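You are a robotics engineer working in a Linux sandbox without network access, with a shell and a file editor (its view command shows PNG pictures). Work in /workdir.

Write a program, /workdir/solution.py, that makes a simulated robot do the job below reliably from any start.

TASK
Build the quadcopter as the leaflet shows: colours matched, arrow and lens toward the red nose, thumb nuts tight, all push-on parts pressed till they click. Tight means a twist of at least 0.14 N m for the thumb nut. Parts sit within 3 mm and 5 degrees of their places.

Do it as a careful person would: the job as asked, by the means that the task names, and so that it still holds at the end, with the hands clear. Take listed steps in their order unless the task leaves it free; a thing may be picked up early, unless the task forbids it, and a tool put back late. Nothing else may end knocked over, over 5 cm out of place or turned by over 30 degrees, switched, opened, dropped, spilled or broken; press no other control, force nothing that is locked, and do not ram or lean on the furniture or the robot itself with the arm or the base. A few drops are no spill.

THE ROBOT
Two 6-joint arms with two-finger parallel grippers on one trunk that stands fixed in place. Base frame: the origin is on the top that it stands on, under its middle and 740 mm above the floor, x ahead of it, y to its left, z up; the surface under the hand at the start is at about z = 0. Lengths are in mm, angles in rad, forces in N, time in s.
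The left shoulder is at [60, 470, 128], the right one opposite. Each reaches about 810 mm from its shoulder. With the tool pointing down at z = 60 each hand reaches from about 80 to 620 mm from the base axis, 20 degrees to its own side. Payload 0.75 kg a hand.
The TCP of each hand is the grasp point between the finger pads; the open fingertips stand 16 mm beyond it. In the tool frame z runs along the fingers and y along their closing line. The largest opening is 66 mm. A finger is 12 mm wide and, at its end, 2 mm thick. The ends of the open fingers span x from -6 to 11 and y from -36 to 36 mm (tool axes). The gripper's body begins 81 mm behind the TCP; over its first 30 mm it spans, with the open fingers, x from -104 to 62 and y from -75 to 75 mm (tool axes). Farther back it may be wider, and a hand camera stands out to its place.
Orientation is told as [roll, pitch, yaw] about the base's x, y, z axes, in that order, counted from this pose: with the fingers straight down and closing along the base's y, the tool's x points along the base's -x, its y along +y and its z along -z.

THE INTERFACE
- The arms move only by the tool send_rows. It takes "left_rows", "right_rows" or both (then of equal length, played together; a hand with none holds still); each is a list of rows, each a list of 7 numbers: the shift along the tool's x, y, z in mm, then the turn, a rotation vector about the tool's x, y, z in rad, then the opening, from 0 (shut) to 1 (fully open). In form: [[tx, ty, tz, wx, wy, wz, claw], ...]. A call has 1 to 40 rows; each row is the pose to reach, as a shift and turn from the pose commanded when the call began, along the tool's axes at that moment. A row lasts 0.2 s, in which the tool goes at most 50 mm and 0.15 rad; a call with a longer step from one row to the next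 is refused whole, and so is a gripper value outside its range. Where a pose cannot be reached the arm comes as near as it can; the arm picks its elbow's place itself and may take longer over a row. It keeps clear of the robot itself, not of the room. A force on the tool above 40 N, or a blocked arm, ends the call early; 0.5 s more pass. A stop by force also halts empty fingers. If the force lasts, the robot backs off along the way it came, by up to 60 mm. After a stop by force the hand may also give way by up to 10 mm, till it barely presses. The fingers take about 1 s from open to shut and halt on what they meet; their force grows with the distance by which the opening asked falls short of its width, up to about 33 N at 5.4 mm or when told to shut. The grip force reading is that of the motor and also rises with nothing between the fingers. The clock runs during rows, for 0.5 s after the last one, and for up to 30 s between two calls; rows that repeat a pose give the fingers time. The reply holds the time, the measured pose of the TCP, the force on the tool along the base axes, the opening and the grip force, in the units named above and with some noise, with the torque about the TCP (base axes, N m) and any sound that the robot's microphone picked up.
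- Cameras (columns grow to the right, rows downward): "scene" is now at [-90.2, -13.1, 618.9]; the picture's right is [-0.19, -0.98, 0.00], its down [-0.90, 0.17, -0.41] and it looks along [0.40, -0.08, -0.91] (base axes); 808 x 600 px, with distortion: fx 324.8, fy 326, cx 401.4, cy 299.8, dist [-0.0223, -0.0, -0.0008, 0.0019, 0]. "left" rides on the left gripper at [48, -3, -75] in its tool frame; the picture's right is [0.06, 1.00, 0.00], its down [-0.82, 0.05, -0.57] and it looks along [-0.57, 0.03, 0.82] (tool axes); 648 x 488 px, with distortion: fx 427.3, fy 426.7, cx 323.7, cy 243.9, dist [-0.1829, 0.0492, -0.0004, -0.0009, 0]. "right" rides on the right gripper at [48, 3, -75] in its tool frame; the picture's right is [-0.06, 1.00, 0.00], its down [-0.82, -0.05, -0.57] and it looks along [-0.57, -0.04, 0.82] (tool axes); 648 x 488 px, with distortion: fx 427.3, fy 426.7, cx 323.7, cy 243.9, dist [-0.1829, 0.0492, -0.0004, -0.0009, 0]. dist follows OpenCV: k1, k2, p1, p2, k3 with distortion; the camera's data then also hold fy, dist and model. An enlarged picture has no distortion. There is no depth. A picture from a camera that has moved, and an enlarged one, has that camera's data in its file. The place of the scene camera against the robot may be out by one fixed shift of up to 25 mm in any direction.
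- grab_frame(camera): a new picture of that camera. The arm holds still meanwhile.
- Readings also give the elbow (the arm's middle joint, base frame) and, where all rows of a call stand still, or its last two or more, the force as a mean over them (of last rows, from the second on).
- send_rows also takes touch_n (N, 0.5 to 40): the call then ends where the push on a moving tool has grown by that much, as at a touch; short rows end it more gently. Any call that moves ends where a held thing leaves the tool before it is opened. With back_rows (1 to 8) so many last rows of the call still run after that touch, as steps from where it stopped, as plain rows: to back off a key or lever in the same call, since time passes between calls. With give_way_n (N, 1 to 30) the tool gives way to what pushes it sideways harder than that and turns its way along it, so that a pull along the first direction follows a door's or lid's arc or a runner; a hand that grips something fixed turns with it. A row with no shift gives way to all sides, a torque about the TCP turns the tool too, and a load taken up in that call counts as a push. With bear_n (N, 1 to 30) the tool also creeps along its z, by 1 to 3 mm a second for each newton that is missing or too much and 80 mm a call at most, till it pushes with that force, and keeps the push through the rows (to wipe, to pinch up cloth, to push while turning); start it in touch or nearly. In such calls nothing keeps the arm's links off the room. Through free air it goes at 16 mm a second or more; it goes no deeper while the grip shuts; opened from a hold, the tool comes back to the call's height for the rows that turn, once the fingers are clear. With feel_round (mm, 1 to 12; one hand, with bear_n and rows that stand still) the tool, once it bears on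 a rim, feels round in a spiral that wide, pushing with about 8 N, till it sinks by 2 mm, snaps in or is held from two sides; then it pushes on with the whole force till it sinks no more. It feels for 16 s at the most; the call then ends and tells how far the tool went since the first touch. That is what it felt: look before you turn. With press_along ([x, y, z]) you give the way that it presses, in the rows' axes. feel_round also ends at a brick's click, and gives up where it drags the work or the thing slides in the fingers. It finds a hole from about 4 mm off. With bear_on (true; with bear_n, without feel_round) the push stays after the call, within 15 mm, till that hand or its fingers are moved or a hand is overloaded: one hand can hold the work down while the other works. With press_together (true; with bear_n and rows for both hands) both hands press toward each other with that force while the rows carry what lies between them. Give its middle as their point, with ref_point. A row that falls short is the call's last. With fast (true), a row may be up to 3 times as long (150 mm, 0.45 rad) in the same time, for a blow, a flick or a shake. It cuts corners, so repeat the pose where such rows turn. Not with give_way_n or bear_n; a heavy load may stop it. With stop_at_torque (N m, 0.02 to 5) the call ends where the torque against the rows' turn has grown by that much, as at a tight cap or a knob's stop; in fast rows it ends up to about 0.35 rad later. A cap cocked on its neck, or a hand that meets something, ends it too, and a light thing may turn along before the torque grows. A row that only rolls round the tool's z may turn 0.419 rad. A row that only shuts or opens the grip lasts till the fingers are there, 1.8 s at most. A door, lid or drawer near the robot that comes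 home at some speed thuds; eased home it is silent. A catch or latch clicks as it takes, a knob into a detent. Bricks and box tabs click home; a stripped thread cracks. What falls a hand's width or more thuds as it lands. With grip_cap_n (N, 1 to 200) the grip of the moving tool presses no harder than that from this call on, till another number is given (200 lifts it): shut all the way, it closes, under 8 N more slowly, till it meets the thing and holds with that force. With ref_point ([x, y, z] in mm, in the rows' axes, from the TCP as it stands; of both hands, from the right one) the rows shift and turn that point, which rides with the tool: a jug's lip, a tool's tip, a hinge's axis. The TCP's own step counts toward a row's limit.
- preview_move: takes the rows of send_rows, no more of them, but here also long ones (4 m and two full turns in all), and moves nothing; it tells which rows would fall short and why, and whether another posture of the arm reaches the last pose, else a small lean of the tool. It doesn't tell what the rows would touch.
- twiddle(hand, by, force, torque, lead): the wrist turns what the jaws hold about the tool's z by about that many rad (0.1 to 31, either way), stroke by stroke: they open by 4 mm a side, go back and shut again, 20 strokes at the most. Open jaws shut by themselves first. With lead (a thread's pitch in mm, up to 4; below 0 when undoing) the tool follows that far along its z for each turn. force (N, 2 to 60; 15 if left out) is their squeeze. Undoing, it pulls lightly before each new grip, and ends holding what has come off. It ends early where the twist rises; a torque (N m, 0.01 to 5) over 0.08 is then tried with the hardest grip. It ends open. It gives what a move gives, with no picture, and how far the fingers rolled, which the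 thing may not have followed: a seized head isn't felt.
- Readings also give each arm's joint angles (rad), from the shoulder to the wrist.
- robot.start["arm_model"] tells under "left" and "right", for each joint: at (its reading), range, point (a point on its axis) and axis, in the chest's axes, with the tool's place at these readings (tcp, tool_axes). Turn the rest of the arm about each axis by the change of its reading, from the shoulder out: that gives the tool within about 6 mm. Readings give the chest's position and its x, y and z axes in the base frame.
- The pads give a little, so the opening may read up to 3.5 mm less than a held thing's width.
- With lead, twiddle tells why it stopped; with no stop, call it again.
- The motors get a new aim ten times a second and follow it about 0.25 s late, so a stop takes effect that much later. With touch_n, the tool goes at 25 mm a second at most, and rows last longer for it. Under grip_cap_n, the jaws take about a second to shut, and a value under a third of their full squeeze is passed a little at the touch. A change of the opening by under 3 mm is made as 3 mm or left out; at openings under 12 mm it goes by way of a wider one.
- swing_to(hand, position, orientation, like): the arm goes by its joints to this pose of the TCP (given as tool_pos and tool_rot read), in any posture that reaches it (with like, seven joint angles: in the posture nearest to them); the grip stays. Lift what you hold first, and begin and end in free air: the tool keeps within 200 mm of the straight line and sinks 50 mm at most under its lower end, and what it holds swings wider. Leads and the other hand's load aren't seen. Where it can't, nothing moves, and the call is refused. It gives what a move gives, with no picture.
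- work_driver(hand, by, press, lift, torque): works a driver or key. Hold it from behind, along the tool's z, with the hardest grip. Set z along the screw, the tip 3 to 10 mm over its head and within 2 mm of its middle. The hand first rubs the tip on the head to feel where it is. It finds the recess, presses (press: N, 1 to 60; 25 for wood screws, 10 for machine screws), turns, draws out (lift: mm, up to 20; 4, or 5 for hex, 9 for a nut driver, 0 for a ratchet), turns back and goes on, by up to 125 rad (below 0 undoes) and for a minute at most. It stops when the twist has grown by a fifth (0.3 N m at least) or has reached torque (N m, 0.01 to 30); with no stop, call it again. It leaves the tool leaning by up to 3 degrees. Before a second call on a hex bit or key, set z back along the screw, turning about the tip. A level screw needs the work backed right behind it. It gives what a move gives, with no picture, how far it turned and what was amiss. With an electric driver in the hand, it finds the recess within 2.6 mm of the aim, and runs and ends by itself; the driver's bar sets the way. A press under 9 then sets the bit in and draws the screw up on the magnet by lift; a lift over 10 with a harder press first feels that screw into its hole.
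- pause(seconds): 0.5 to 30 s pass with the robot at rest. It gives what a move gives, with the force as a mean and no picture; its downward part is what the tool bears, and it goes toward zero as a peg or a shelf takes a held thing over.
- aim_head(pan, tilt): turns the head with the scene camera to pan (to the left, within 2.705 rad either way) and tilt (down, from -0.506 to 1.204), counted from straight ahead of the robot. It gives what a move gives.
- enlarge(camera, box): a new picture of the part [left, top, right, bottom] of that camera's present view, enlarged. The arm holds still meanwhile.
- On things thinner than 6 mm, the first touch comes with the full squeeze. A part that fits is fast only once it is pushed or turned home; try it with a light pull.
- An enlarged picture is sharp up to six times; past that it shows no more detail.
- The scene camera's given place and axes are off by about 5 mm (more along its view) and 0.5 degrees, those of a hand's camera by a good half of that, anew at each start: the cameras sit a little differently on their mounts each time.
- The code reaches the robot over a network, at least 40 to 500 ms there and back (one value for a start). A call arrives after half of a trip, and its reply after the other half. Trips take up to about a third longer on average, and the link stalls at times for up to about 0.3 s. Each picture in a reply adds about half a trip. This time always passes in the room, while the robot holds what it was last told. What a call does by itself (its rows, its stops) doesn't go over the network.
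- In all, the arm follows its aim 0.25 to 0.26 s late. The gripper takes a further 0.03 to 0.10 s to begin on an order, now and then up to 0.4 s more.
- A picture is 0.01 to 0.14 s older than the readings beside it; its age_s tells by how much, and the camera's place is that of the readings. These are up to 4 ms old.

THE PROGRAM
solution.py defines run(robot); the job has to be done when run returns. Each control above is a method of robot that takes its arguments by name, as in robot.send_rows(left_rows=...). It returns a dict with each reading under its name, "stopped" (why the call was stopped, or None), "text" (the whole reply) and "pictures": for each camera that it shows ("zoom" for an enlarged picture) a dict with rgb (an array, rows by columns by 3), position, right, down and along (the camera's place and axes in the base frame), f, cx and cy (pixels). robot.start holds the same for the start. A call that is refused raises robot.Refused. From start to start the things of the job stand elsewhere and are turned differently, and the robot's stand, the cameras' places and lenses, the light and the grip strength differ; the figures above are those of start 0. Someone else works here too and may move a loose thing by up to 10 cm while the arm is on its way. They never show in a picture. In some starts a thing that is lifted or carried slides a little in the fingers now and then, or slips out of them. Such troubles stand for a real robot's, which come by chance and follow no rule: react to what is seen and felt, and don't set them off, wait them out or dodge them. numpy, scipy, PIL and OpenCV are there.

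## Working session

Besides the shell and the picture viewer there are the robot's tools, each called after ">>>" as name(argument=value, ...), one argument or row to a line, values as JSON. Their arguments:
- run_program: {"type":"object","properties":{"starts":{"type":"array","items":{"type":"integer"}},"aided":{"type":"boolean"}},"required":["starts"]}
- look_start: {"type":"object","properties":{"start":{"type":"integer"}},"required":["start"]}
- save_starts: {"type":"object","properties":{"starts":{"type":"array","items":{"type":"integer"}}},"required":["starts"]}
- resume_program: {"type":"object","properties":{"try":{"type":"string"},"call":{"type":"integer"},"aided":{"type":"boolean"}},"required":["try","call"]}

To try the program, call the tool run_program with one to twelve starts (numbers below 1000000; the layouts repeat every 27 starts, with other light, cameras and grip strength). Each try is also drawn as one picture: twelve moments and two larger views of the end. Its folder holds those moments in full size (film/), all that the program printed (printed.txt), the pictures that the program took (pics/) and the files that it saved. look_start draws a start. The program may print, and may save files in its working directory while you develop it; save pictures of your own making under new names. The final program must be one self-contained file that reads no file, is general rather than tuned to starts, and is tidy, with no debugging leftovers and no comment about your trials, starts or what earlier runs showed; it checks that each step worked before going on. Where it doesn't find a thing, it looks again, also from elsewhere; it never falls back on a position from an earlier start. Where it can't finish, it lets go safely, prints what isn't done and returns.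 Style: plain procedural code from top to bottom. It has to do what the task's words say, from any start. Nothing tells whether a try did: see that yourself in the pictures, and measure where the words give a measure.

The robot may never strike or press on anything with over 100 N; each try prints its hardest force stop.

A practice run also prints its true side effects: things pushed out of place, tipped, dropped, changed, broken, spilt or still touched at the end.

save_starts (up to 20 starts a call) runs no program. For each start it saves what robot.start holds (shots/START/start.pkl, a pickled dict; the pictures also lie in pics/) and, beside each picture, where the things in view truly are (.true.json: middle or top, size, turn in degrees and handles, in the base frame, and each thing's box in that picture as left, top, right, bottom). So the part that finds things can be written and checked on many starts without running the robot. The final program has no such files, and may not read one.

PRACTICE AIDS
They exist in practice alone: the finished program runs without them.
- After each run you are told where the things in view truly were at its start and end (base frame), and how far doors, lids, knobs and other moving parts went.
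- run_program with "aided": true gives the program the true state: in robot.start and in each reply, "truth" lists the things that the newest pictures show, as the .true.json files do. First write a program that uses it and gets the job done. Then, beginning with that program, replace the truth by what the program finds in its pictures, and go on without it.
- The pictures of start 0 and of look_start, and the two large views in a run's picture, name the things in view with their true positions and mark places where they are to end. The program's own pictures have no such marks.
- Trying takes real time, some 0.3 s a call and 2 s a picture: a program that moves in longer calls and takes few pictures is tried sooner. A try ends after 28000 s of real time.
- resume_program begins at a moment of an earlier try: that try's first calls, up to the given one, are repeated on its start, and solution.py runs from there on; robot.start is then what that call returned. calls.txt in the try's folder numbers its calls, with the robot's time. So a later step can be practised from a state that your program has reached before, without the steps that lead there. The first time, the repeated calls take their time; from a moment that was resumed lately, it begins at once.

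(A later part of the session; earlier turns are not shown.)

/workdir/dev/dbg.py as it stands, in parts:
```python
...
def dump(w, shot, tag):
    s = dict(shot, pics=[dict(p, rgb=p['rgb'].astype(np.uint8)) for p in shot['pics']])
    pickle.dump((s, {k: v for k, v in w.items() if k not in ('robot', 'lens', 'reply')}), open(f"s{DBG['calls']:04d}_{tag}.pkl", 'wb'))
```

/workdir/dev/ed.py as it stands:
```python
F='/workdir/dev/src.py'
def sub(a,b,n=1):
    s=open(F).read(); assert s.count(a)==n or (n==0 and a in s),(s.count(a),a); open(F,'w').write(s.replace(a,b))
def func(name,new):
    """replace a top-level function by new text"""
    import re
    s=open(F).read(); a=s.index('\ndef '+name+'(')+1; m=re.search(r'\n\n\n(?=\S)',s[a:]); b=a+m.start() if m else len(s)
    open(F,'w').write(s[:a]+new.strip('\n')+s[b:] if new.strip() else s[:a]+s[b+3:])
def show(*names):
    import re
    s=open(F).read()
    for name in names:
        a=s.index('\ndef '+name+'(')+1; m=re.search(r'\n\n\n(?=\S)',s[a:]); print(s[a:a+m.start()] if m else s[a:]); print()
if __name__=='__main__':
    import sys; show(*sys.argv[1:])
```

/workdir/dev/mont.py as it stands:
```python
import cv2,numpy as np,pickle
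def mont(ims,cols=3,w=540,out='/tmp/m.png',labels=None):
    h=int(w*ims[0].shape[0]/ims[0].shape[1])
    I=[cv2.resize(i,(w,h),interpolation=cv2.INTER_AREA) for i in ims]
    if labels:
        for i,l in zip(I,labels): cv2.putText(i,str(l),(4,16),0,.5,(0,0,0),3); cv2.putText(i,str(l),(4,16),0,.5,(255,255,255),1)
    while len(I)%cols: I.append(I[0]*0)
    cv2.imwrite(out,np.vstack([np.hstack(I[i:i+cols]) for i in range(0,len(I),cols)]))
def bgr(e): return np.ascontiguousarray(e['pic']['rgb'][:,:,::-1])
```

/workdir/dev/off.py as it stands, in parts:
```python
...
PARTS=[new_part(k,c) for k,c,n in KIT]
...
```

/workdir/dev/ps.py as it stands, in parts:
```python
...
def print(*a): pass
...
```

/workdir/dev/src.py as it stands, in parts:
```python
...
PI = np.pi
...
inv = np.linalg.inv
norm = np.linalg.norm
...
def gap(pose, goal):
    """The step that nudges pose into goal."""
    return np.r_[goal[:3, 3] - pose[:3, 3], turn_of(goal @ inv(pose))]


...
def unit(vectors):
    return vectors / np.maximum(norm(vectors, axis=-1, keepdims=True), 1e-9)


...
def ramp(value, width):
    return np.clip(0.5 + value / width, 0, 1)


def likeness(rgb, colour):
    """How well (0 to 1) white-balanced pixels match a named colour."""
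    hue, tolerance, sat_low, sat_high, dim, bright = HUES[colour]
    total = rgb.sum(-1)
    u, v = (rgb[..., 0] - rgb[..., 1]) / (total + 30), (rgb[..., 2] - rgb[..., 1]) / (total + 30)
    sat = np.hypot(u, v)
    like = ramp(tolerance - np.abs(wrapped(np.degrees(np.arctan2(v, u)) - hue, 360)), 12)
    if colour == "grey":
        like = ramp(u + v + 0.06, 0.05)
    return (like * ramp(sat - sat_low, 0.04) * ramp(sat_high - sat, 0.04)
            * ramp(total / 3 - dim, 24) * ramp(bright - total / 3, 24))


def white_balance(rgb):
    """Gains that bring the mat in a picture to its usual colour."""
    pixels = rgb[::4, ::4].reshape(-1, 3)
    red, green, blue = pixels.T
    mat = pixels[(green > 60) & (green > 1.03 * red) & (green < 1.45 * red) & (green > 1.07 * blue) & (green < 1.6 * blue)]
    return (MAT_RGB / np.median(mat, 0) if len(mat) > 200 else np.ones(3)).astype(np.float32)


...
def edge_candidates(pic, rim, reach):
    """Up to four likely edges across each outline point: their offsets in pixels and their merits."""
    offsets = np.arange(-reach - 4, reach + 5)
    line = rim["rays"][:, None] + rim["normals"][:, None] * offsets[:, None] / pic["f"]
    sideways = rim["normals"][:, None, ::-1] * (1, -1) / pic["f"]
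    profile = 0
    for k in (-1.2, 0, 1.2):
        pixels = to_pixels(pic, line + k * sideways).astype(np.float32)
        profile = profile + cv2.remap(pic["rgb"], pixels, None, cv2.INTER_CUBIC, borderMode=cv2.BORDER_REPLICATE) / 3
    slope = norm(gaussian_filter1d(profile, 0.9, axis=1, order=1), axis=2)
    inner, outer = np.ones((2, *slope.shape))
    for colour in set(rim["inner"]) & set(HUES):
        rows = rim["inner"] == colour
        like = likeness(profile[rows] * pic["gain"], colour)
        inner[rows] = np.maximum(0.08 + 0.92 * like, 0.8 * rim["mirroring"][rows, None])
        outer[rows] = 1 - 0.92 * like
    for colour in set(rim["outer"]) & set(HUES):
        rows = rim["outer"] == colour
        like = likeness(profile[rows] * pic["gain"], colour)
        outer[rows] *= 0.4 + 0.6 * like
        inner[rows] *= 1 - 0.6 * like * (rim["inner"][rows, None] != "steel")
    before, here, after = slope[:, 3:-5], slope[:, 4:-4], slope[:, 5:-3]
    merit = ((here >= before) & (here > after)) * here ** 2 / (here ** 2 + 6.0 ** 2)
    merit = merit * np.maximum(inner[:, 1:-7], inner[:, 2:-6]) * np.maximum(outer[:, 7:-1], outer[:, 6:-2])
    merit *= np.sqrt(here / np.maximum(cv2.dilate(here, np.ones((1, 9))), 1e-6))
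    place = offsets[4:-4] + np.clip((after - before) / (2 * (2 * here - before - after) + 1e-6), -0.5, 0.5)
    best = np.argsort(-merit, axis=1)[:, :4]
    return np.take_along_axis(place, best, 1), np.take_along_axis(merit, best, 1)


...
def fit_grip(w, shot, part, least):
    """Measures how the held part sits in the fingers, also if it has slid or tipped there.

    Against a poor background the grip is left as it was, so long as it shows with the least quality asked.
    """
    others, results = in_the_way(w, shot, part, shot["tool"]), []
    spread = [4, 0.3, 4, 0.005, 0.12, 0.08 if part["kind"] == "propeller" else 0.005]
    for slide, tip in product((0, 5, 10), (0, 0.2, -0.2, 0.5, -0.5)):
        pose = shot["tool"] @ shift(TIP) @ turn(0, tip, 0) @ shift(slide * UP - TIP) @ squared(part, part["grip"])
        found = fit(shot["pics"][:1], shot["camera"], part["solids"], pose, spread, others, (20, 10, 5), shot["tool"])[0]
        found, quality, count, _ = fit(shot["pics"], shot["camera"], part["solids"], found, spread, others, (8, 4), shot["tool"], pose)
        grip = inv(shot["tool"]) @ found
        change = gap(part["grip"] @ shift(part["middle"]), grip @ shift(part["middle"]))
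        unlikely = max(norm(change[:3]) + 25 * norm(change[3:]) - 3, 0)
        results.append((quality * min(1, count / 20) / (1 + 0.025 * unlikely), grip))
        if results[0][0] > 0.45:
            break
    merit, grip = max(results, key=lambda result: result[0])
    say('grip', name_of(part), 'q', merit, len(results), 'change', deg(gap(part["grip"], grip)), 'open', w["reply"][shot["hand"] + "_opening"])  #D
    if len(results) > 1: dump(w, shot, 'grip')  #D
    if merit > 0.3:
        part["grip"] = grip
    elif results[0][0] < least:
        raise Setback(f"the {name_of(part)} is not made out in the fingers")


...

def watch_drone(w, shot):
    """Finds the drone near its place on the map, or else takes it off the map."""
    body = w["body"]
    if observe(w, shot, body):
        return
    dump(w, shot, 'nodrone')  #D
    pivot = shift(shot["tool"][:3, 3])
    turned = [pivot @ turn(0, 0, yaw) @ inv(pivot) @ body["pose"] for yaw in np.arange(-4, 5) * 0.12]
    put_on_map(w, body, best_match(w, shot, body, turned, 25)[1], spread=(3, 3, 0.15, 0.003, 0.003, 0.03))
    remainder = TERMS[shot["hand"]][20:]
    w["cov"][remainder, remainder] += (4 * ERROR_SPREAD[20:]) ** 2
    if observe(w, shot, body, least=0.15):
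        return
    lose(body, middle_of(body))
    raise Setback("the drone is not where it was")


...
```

View /tmp/m.png

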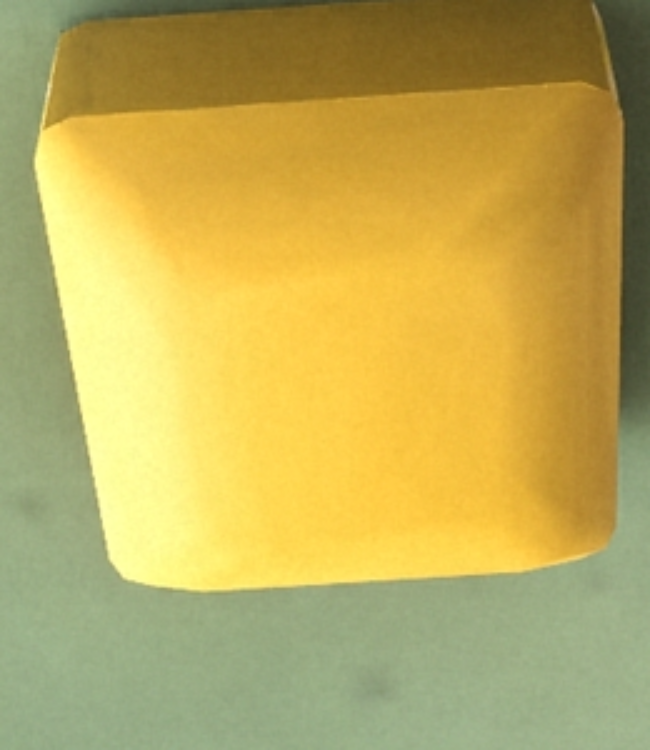

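```bash
cd /workdir/dev; df -h /workdir | tail -1; ls ../runs/049_start52/ck*; cat x21.py; python - <<'E'
from ed import *
sub("""    if len(results) > 1: dump(w, shot, 'grip')  #D""","""    if len(results) > 1 or norm(gap(part["grip"], grip)[:3]) > 2 or part["kind"] == "battery": dump(w, shot, 'grip')  #D""")
sub("""    watch_drone(w, shot)
    home, yaw""","""    watch_drone(w, shot)
    if kind == "battery": dump(w, shot, 'check')  #D
    home, yaw""")
E
```

```text
/dev/vda        252G   11G   71G  13% /
../runs/049_start52/ck0029_survey.pkl
../runs/049_start52/ck0135_arm0.pkl
../runs/049_start52/ck0189_arm1.pkl
../runs/049_start52/ck0239_arm2.pkl
../runs/049_start52/ck0289_arm3.pkl
../runs/049_start52/ck0343_deckNone.pkl
../runs/049_start52/ck0460_nut0.pkl
../runs/049_start52/ck0666_nut1.pkl
../runs/049_start52/ck0861_nut2.pkl
../runs/049_start52/ck0987_nut3.pkl
../runs/049_start52/ck0995_setback.pkl
../runs/049_start52/ck1001_setback.pkl
../runs/049_start52/ck1047_controllerNone.pkl
../runs/049_start52/ck1089_canopyNone.pkl
../runs/049_start52/ck1147_setback.pkl
../runs/049_start52/ck1159_setback.pkl
../runs/049_start52/ck1171_setback.pkl
../runs/049_start52/ck1183_setback.pkl
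../runs/049_start52/ck1188_setback.pkl
../runs/049_start52/ck1235_setback.pkl
../runs/049_start52/ck1246_setback.pkl
../runs/049_start52/ck1251_setback.pkl
../runs/049_start52/ck1300_batteryNone.pkl
../runs/049_start52/ck1383_cameraNone.pkl
../runs/049_start52/ck1493_antennaNone.pkl
../runs/049_start52/ck1573_propeller0.pkl
../runs/049_start52/ck1624_propeller1.pkl
../runs/049_start52/ck1677_propeller2.pkl
../runs/049_start52/ck1720_propeller3.pkl
def run(robot):
    robot = Proxy(robot)
    w = restore(robot, RESUME)
    try: do_step(w, 'nut', 0)
    except Setback as e: say('SETBACK', e)
```

```bash
cd /workdir/dev; python - <<'E'
import cv2,glob,numpy as np,os
ref=cv2.imread('../runs/049_start52/d1115_seat.jpg')[:,648:].astype(float)
res=[]
for f in sorted(glob.glob('../runs/049_start52/pics/1[12]*zoom.png')):
    a=cv2.resize(cv2.imread(f),(648,488)).astype(float); res.append((np.abs(a-ref).mean(),f))
f=sorted(res)[0][1]; print(sorted(res)[:2])
exec(open('off.py').read())
I=cv2.imread(f)[:,:,::-1].astype(np.float32); print(I.shape); g=white_balance(I); print(g)
for row in range(150,200,2):
    p=I[row,315:325].mean(0)*g; t=p.sum(); u,v=(p[0]-p[1])/(t+30),(p[2]-p[1])/(t+30)
    print(row,p.round(),round(float(np.hypot(u,v)),3),round(float(np.degrees(np.arctan2(v,u)))),round(float(likeness(p,'blue')),2))
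cv2.imwrite('/tmp/m.png',cv2.resize(I[120:420,190:450,::-1].astype(np.uint8),None,fx=2.5,fy=2.5))
E
```

```text
[(np.float64(3.662625227686703), '../runs/049_start52/pics/1182_zoom.png'), (np.float64(32.56655725055657), '../runs/049_start52/pics/1205_zoom.png')]
(488, 648, 3)
[1.18 1.26 1.43]
150 [163. 162. 166.] 0.008 88 0.0
152 [158. 158. 164.] 0.012 94 0.0
154 [133. 142. 165.] 0.053 111 0.0
156 [117. 134. 173.] 0.094 114 0.34
158 [114. 132. 170.] 0.095 116 0.38
160 [114. 132. 170.] 0.094 116 0.36
162 [115. 134. 170.] 0.091 117 0.27
164 [113. 131. 170.] 0.097 115 0.43
166 [109. 132. 182.] 0.121 116 1.0
168 [ 67. 102. 169.] 0.205 118 1.0
170 [ 69. 107. 176.] 0.207 119 1.0
172 [ 68. 107. 177.] 0.209 119 1.0
174 [ 67. 105. 174.] 0.211 119 1.0
176 [ 68. 106. 176.] 0.209 119 1.0
178 [ 67. 105. 172.] 0.208 119 1.0
180 [ 66. 103. 171.] 0.209 118 1.0
182 [ 65. 103. 171.] 0.213 119 1.0
184 [ 65. 101. 169.] 0.21 118 1.0
186 [ 64. 100. 169.] 0.214 117 1.0
188 [ 65. 102. 170.] 0.211 118 1.0
190 [ 66. 100. 169.] 0.21 117 1.0
192 [ 63.  98. 166.] 0.213 118 1.0
194 [ 64.  99. 165.] 0.21 118 1.0
196 [ 63.  99. 165.] 0.21 118 1.0
198 [ 63.  99. 164.] 0.21 119 1.0
```

View /tmp/m.png

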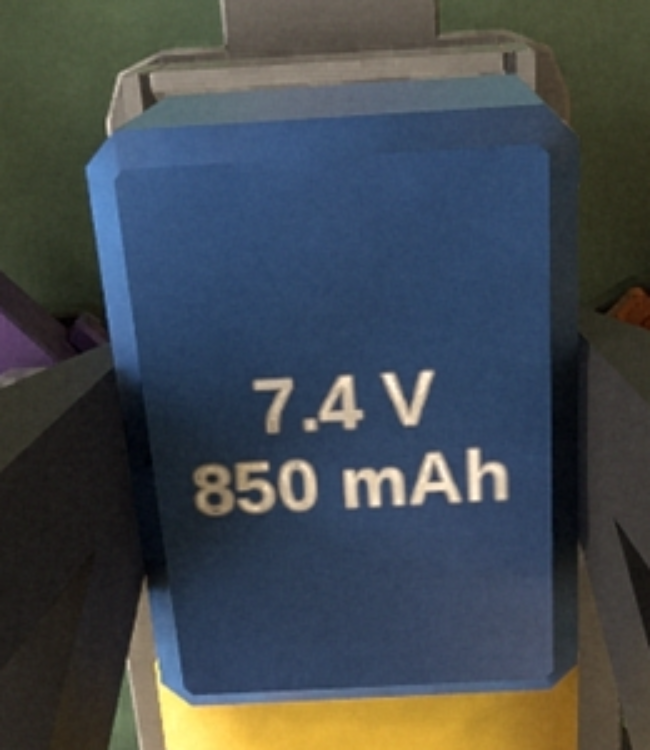

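```bash
cd /workdir/dev; cat > e9.py <<'E'
from ed import *
sub('''def likeness(rgb, colour):
    """How well (0 to 1) white-balanced pixels match a named colour."""''','''def likeness(rgb, colour, paling=0.0):
    """How well (0 to 1) white-balanced pixels match a named colour, which may have paled by a share."""''')
sub('ramp(sat - sat_low, 0.04)', 'ramp(sat - sat_low * (1 - paling), 0.04)')
sub('''        like = likeness(profile[rows] * pic["gain"], colour)
        inner[rows] = np.maximum(''','''        like = likeness(profile[rows] * pic["gain"], colour, 0.5 * rim["mirroring"][rows, None])
        inner[rows] = np.maximum(''')
sub('''    spread = [4, 0.3, 4, 0.005, 0.12, 0.08 if part["kind"] == "propeller" else 0.005]
    for slide, tip in product((0, 5, 10), (0, 0.2, -0.2, 0.5, -0.5)):
''','''    swivel = 0.08 if part["kind"] == "propeller" or is_endwise(part, inv(part["grip"])) else 0.005
    for slide, tip in product((0, 5, 10), (0, 0.2, -0.2, 0.5, -0.5)):
        spread = [4 if results else 2, 0.3, 4, swivel if abs(part["grip"][2, 2]) < 0.85 else 0.005, 0.12, swivel]
''')
E
python e9.py; cat > rests.py <<'E'
exec(open('off.py').read())
def com(part):
    m=0;c=0
    for s in part['solids']:
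        h=ConvexHull(s['points']); v=h.volume*(2.5 if part['kind']=='arm' and s['colour']=='black' else 1); m+=v; c=c+v*s['points'].mean(0)
    return c/m
rng=np.random.default_rng(0)
for part in [PARTS[i] for i in (0,1,3,4,5,6,7,8,9,10,11)]:
    P=np.vstack([s['points'] for s in part['solids']]); P=P[ConvexHull(P).vertices]; c=com(part); pl=np.unique(ConvexHull(P).equations.round(5),axis=0)
    h=-(pl[:,:3]@c+pl[:,3]); feet=c+h[:,None]*pl[:,:3]
    st=(feet@pl[:,:3].T+pl[:,3]).max(1)<1e-3
    print(part['kind'],part['colour'],'com',c)
    seen=[]
    for n,hh in sorted(zip(pl[st,:3].tolist(),h[st]),key=lambda t:t[0][2]):
        n=np.array(n); a=unit(np.cross(n,[.3,.5,.8])); b=np.cross(n,a)
        # tipping margin: smallest angle at which the height stops rising
        mar=[]
        for t in np.arange(16)*PI/8:
            ang=np.arange(0,1.2,.02); D=np.cos(ang)[:,None]*n+np.sin(ang)[:,None]*(np.cos(t)*a+np.sin(t)*b); H=((P-c)@D.T).max(0)
            k=np.argmax(np.r_[np.diff(H)<-1e-3,True]); mar.append(H[k]-H[0])
        key=(round(n[2],2),round(hh,1))
        if key in seen and part['kind'] in('nut','antenna','canopy','controller','deck','body'): continue
        seen.append(key)
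        if min(mar)>.04 or part['kind'] in('nut','antenna','propeller'): print('   down',n,'h',round(hh,1),'barrier',round(min(mar),2), 'tilt', round(np.degrees(np.arccos(-n[2]))))
E
python rests.py
```

```text
body red com [5.26 0.   5.95]
   down [ 0. -0. -1.] h 5.9 barrier 42.98 tilt 0
   down [-1.  0.  0.] h 52.7 barrier 0.78 tilt 90
   down [-0. -1. -0.] h 47.5 barrier 0.17 tilt 90
   down [ 0.76 -0.65  0.  ] h 57.9 barrier 0.07 tilt 90
   down [-1.    0.    0.05] h 52.7 barrier 0.54 tilt 93
   down [-0.   -1.    0.05] h 47.5 barrier 0.22 tilt 93
   down [-0. -0.  1.] h 22.9 barrier 25.89 tilt 180
arm orange com [51.08  0.   12.74]
   down [-0.12 -0.   -0.99] h 19.8 barrier 1.54 tilt 7
   down [-0.05 -0.66 -0.75] h 18.1 barrier 0.81 tilt 41
   down [-0.05  0.66 -0.75] h 18.1 barrier 0.36 tilt 41
   down [ 0.99 -0.16  0.07] h 24.5 barrier 0.05 tilt 94
   down [-0.07 -1.    0.07] h 13.1 barrier 5.79 tilt 94
   down [-0.07  1.    0.07] h 13.1 barrier 5.94 tilt 94
   down [-0.23 -0.67  0.71] h 16.9 barrier 0.48 tilt 135
   down [-0.23  0.67  0.71] h 16.9 barrier 0.26 tilt 135
   down [-0.25 -0.56  0.79] h 16.8 barrier 0.93 tilt 142
   down [-0.25  0.56  0.79] h 16.8 barrier 0.3 tilt 142
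   down [-0.36  0.    0.93] h 18.5 barrier 0.62 tilt 159
deck grey com [-10.58  -0.     2.38]
   down [ 0. -0. -1.] h 2.4 barrier 41.93 tilt 0
   down [-0. -1.  0.] h 43.6 barrier 0.06 tilt 90
   down [ 1. -0. -0.] h 70.6 barrier 0.17 tilt 90
   down [1.   0.   0.02] h 70.6 barrier 0.23 tilt 91
   down [ 0.07 -0.    1.  ] h 10.5 barrier 31.14 tilt 176
nut top com [-0.    0.    7.14]
   down [ 0. -0. -1.] h 7.1 barrier 2.81 tilt 0
   down [-0.73 -0.12 -0.67] h 9.9 barrier 0.03 tilt 48
   down [-0.99 -0.16 -0.  ] h 9.6 barrier 0.2 tilt 90
   down [0. 0. 1.] h 5.9 barrier 5.38 tilt 180
controller green com [0.   0.   6.62]
   down [-0. -0. -1.] h 6.6 barrier 11.14 tilt 0
   down [-1.  0.  0.] h 15.0 barrier 1.93 tilt 90
   down [0. 0. 1.] h 6.7 barrier 11.32 tilt 180
canopy yellow com [ 0.    0.   17.65]
   down [-0. -0. -1.] h 17.7 barrier 11.68 tilt 0
   down [0. 0. 1.] h 6.5 barrier 14.29 tilt 180
battery blue com [ 0.  0. 13.]
   down [ 0.  0. -1.] h 13.0 barrier 7.66 tilt 0
   down [-0.   -0.71 -0.71] h 18.4 barrier 0.25 tilt 45
   down [ 0.    0.71 -0.71] h 18.4 barrier 0.05 tilt 45
   down [-1.  0. -0.] h 20.0 barrier 3.85 tilt 90
   down [ 0. -1.  0.] h 15.0 barrier 3.96 tilt 90
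   down [-0.  1. -0.] h 15.0 barrier 3.96 tilt 90
   down [ 1. -0.  0.] h 20.0 barrier 3.85 tilt 90
   down [-0.   -0.71  0.71] h 18.4 barrier 0.05 tilt 135
   down [0.   0.71 0.71] h 18.4 barrier 0.25 tilt 135
   down [-0. -0.  1.] h 13.0 barrier 7.66 tilt 180
camera red com [ 1.8   0.   11.34]
   down [ 0. -0. -1.] h 11.3 barrier 2.66 tilt 0
   down [ 0.65  0.   -0.76] h 13.2 barrier 0.51 tilt 40
   down [-0.71 -0.   -0.71] h 15.5 barrier 0.13 tilt 45
   down [-1.  0.  0.] h 11.8 barrier 3.82 tilt 90
   down [-0. -1. -0.] h 10.0 barrier 4.09 tilt 90
   down [-0.  1. -0.] h 10.0 barrier 4.09 tilt 90
   down [ 1. -0. -0.] h 17.4 barrier 0.13 tilt 90
   down [-0.71  0.    0.71] h 15.0 barrier 0.09 tilt 135
   down [0.   0.71 0.71] h 13.8 barrier 0.13 tilt 135
   down [-0.  0.  1.] h 10.7 barrier 3.78 tilt 180
antenna black com [-0.    0.   18.64]
   down [-0.  0. -1.] h 18.6 barrier 1.4 tilt 0
   down [-0.99 -0.16  0.04] h 7.7 barrier 0.18 tilt 92
   down [ 0. -0.  1.] h 27.4 barrier 0.58 tilt 180
propeller orange com [ 0.    0.   10.17]
   down [-0. -0. -1.] h 10.2 barrier 2.39 tilt 0
   down [-0.    1.    0.02] h 7.5 barrier 0.02 tilt 91
   down [ 0.   -1.    0.02] h 7.5 barrier 0.02 tilt 91
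   down [-0.04  0.99  0.16] h 7.5 barrier 0.02 tilt 99
   down [ 0.04 -0.99  0.16] h 7.5 barrier 0.02 tilt 99
   down [-0.01 -0.99  0.16] h 7.5 barrier 0.53 tilt 99
   down [0.01 0.99 0.16] h 7.5 barrier 0.0 tilt 99
   down [-0.12  0.76  0.63] h 7.9 barrier 0.08 tilt 129
   down [ 0.12 -0.76  0.63] h 7.9 barrier 0.07 tilt 129
   down [-0.12 -0.77  0.63] h 7.9 barrier 0.07 tilt 129
   down [0.12 0.77 0.63] h 7.9 barrier 0.08 tilt 129
   down [-0.2  -0.03  0.98] h 7.5 barrier 0.01 tilt 169
   down [-0.2   0.03  0.98] h 7.5 barrier 0.0 tilt 169
   down [-0.18 -0.09  0.98] h 7.5 barrier 0.01 tilt 169
   down [-0.18  0.09  0.98] h 7.5 barrier 0.01 tilt 169
   down [-0.14 -0.14  0.98] h 7.5 barrier 0.0 tilt 169
   down [-0.14  0.14  0.98] h 7.5 barrier 0.01 tilt 169
   down [-0.09 -0.18  0.98] h 7.5 barrier 0.01 tilt 169
   down [-0.09  0.18  0.98] h 7.5 barrier 0.01 tilt 169
   down [-0.03 -0.2   0.98] h 7.5 barrier 0.01 tilt 169
   down [-0.03  0.2   0.98] h 7.5 barrier 0.0 tilt 169
   down [ 0.03 -0.2   0.98] h 7.5 barrier 0.0 tilt 169
   down [0.03 0.2  0.98] h 7.5 barrier 0.01 tilt 169
   down [ 0.09 -0.18  0.98] h 7.5 barrier 0.01 tilt 169
   down [0.09 0.18 0.98] h 7.5 barrier 0.01 tilt 169
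   down [ 0.14 -0.14  0.98] h 7.5 barrier 0.01 tilt 169
   down [0.14 0.14 0.98] h 7.5 barrier 0.01 tilt 169
   down [ 0.18 -0.09  0.98] h 7.5 barrier 0.0 tilt 169
   down [0.18 0.09 0.98] h 7.5 barrier 0.01 tilt 169
   down [ 0.2  -0.03  0.98] h 7.5 barrier 0.01 tilt 169
   down [0.2  0.03 0.98] h 7.5 barrier 0.01 tilt 169
   down [ 0. -0.  1.] h 7.6 barrier 0.02 tilt 180
propeller purple com [ 0.    0.   10.17]
   down [-0.  0. -1.] h 10.2 barrier 2.43 tilt 0
   down [-0.   -1.    0.02] h 7.5 barrier 0.02 tilt 91
   down [0.   1.   0.02] h 7.5 barrier 0.02 tilt 91
   down [-0.04 -0.99  0.16] h 7.5 barrier 0.56 tilt 99
   down [0.04 0.99 0.16] h 7.5 barrier 0.02 tilt 99
   down [-0.01  0.99  0.16] h 7.5 barrier 0.0 tilt 99
   down [ 0.01 -0.99  0.16] h 7.5 barrier 0.0 tilt 99
   down [-0.12 -0.76  0.63] h 7.9 barrier 0.08 tilt 129
   down [0.12 0.76 0.63] h 7.9 barrier 0.09 tilt 129
   down [-0.12  0.77  0.63] h 7.9 barrier 0.07 tilt 129
   down [ 0.12 -0.77  0.63] h 7.9 barrier 0.07 tilt 129
   down [-0.2  -0.03  0.98] h 7.5 barrier 0.01 tilt 169
   down [-0.2   0.03  0.98] h 7.5 barrier 0.0 tilt 169
   down [-0.18 -0.09  0.98] h 7.5 barrier 0.01 tilt 169
   down [-0.18  0.09  0.98] h 7.5 barrier 0.01 tilt 169
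   down [-0.14 -0.14  0.98] h 7.5 barrier 0.0 tilt 169
   down [-0.14  0.14  0.98] h 7.5 barrier 0.01 tilt 169
   down [-0.09 -0.18  0.98] h 7.5 barrier 0.01 tilt 169
   down [-0.09  0.18  0.98] h 7.5 barrier 0.01 tilt 169
   down [-0.03 -0.2   0.98] h 7.5 barrier 0.01 tilt 169
   down [-0.03  0.2   0.98] h 7.5 barrier 0.0 tilt 169
   down [ 0.03 -0.2   0.98] h 7.5 barrier 0.0 tilt 169
   down [0.03 0.2  0.98] h 7.5 barrier 0.01 tilt 169
   down [ 0.09 -0.18  0.98] h 7.5 barrier 0.01 tilt 169
   down [0.09 0.18 0.98] h 7.5 barrier 0.01 tilt 169
   down [ 0.14 -0.14  0.98] h 7.5 barrier 0.01 tilt 169
   down [0.14 0.14 0.98] h 7.5 barrier 0.01 tilt 169
   down [ 0.18 -0.09  0.98] h 7.5 barrier 0.0 tilt 169
   down [0.18 0.09 0.98] h 7.5 barrier 0.01 tilt 169
   down [ 0.2  -0.03  0.98] h 7.5 barrier 0.01 tilt 169
   down [0.2  0.03 0.98] h 7.5 barrier 0.01 tilt 169
   down [-0.  0.  1.] h 7.6 barrier 0.02 tilt 180
```

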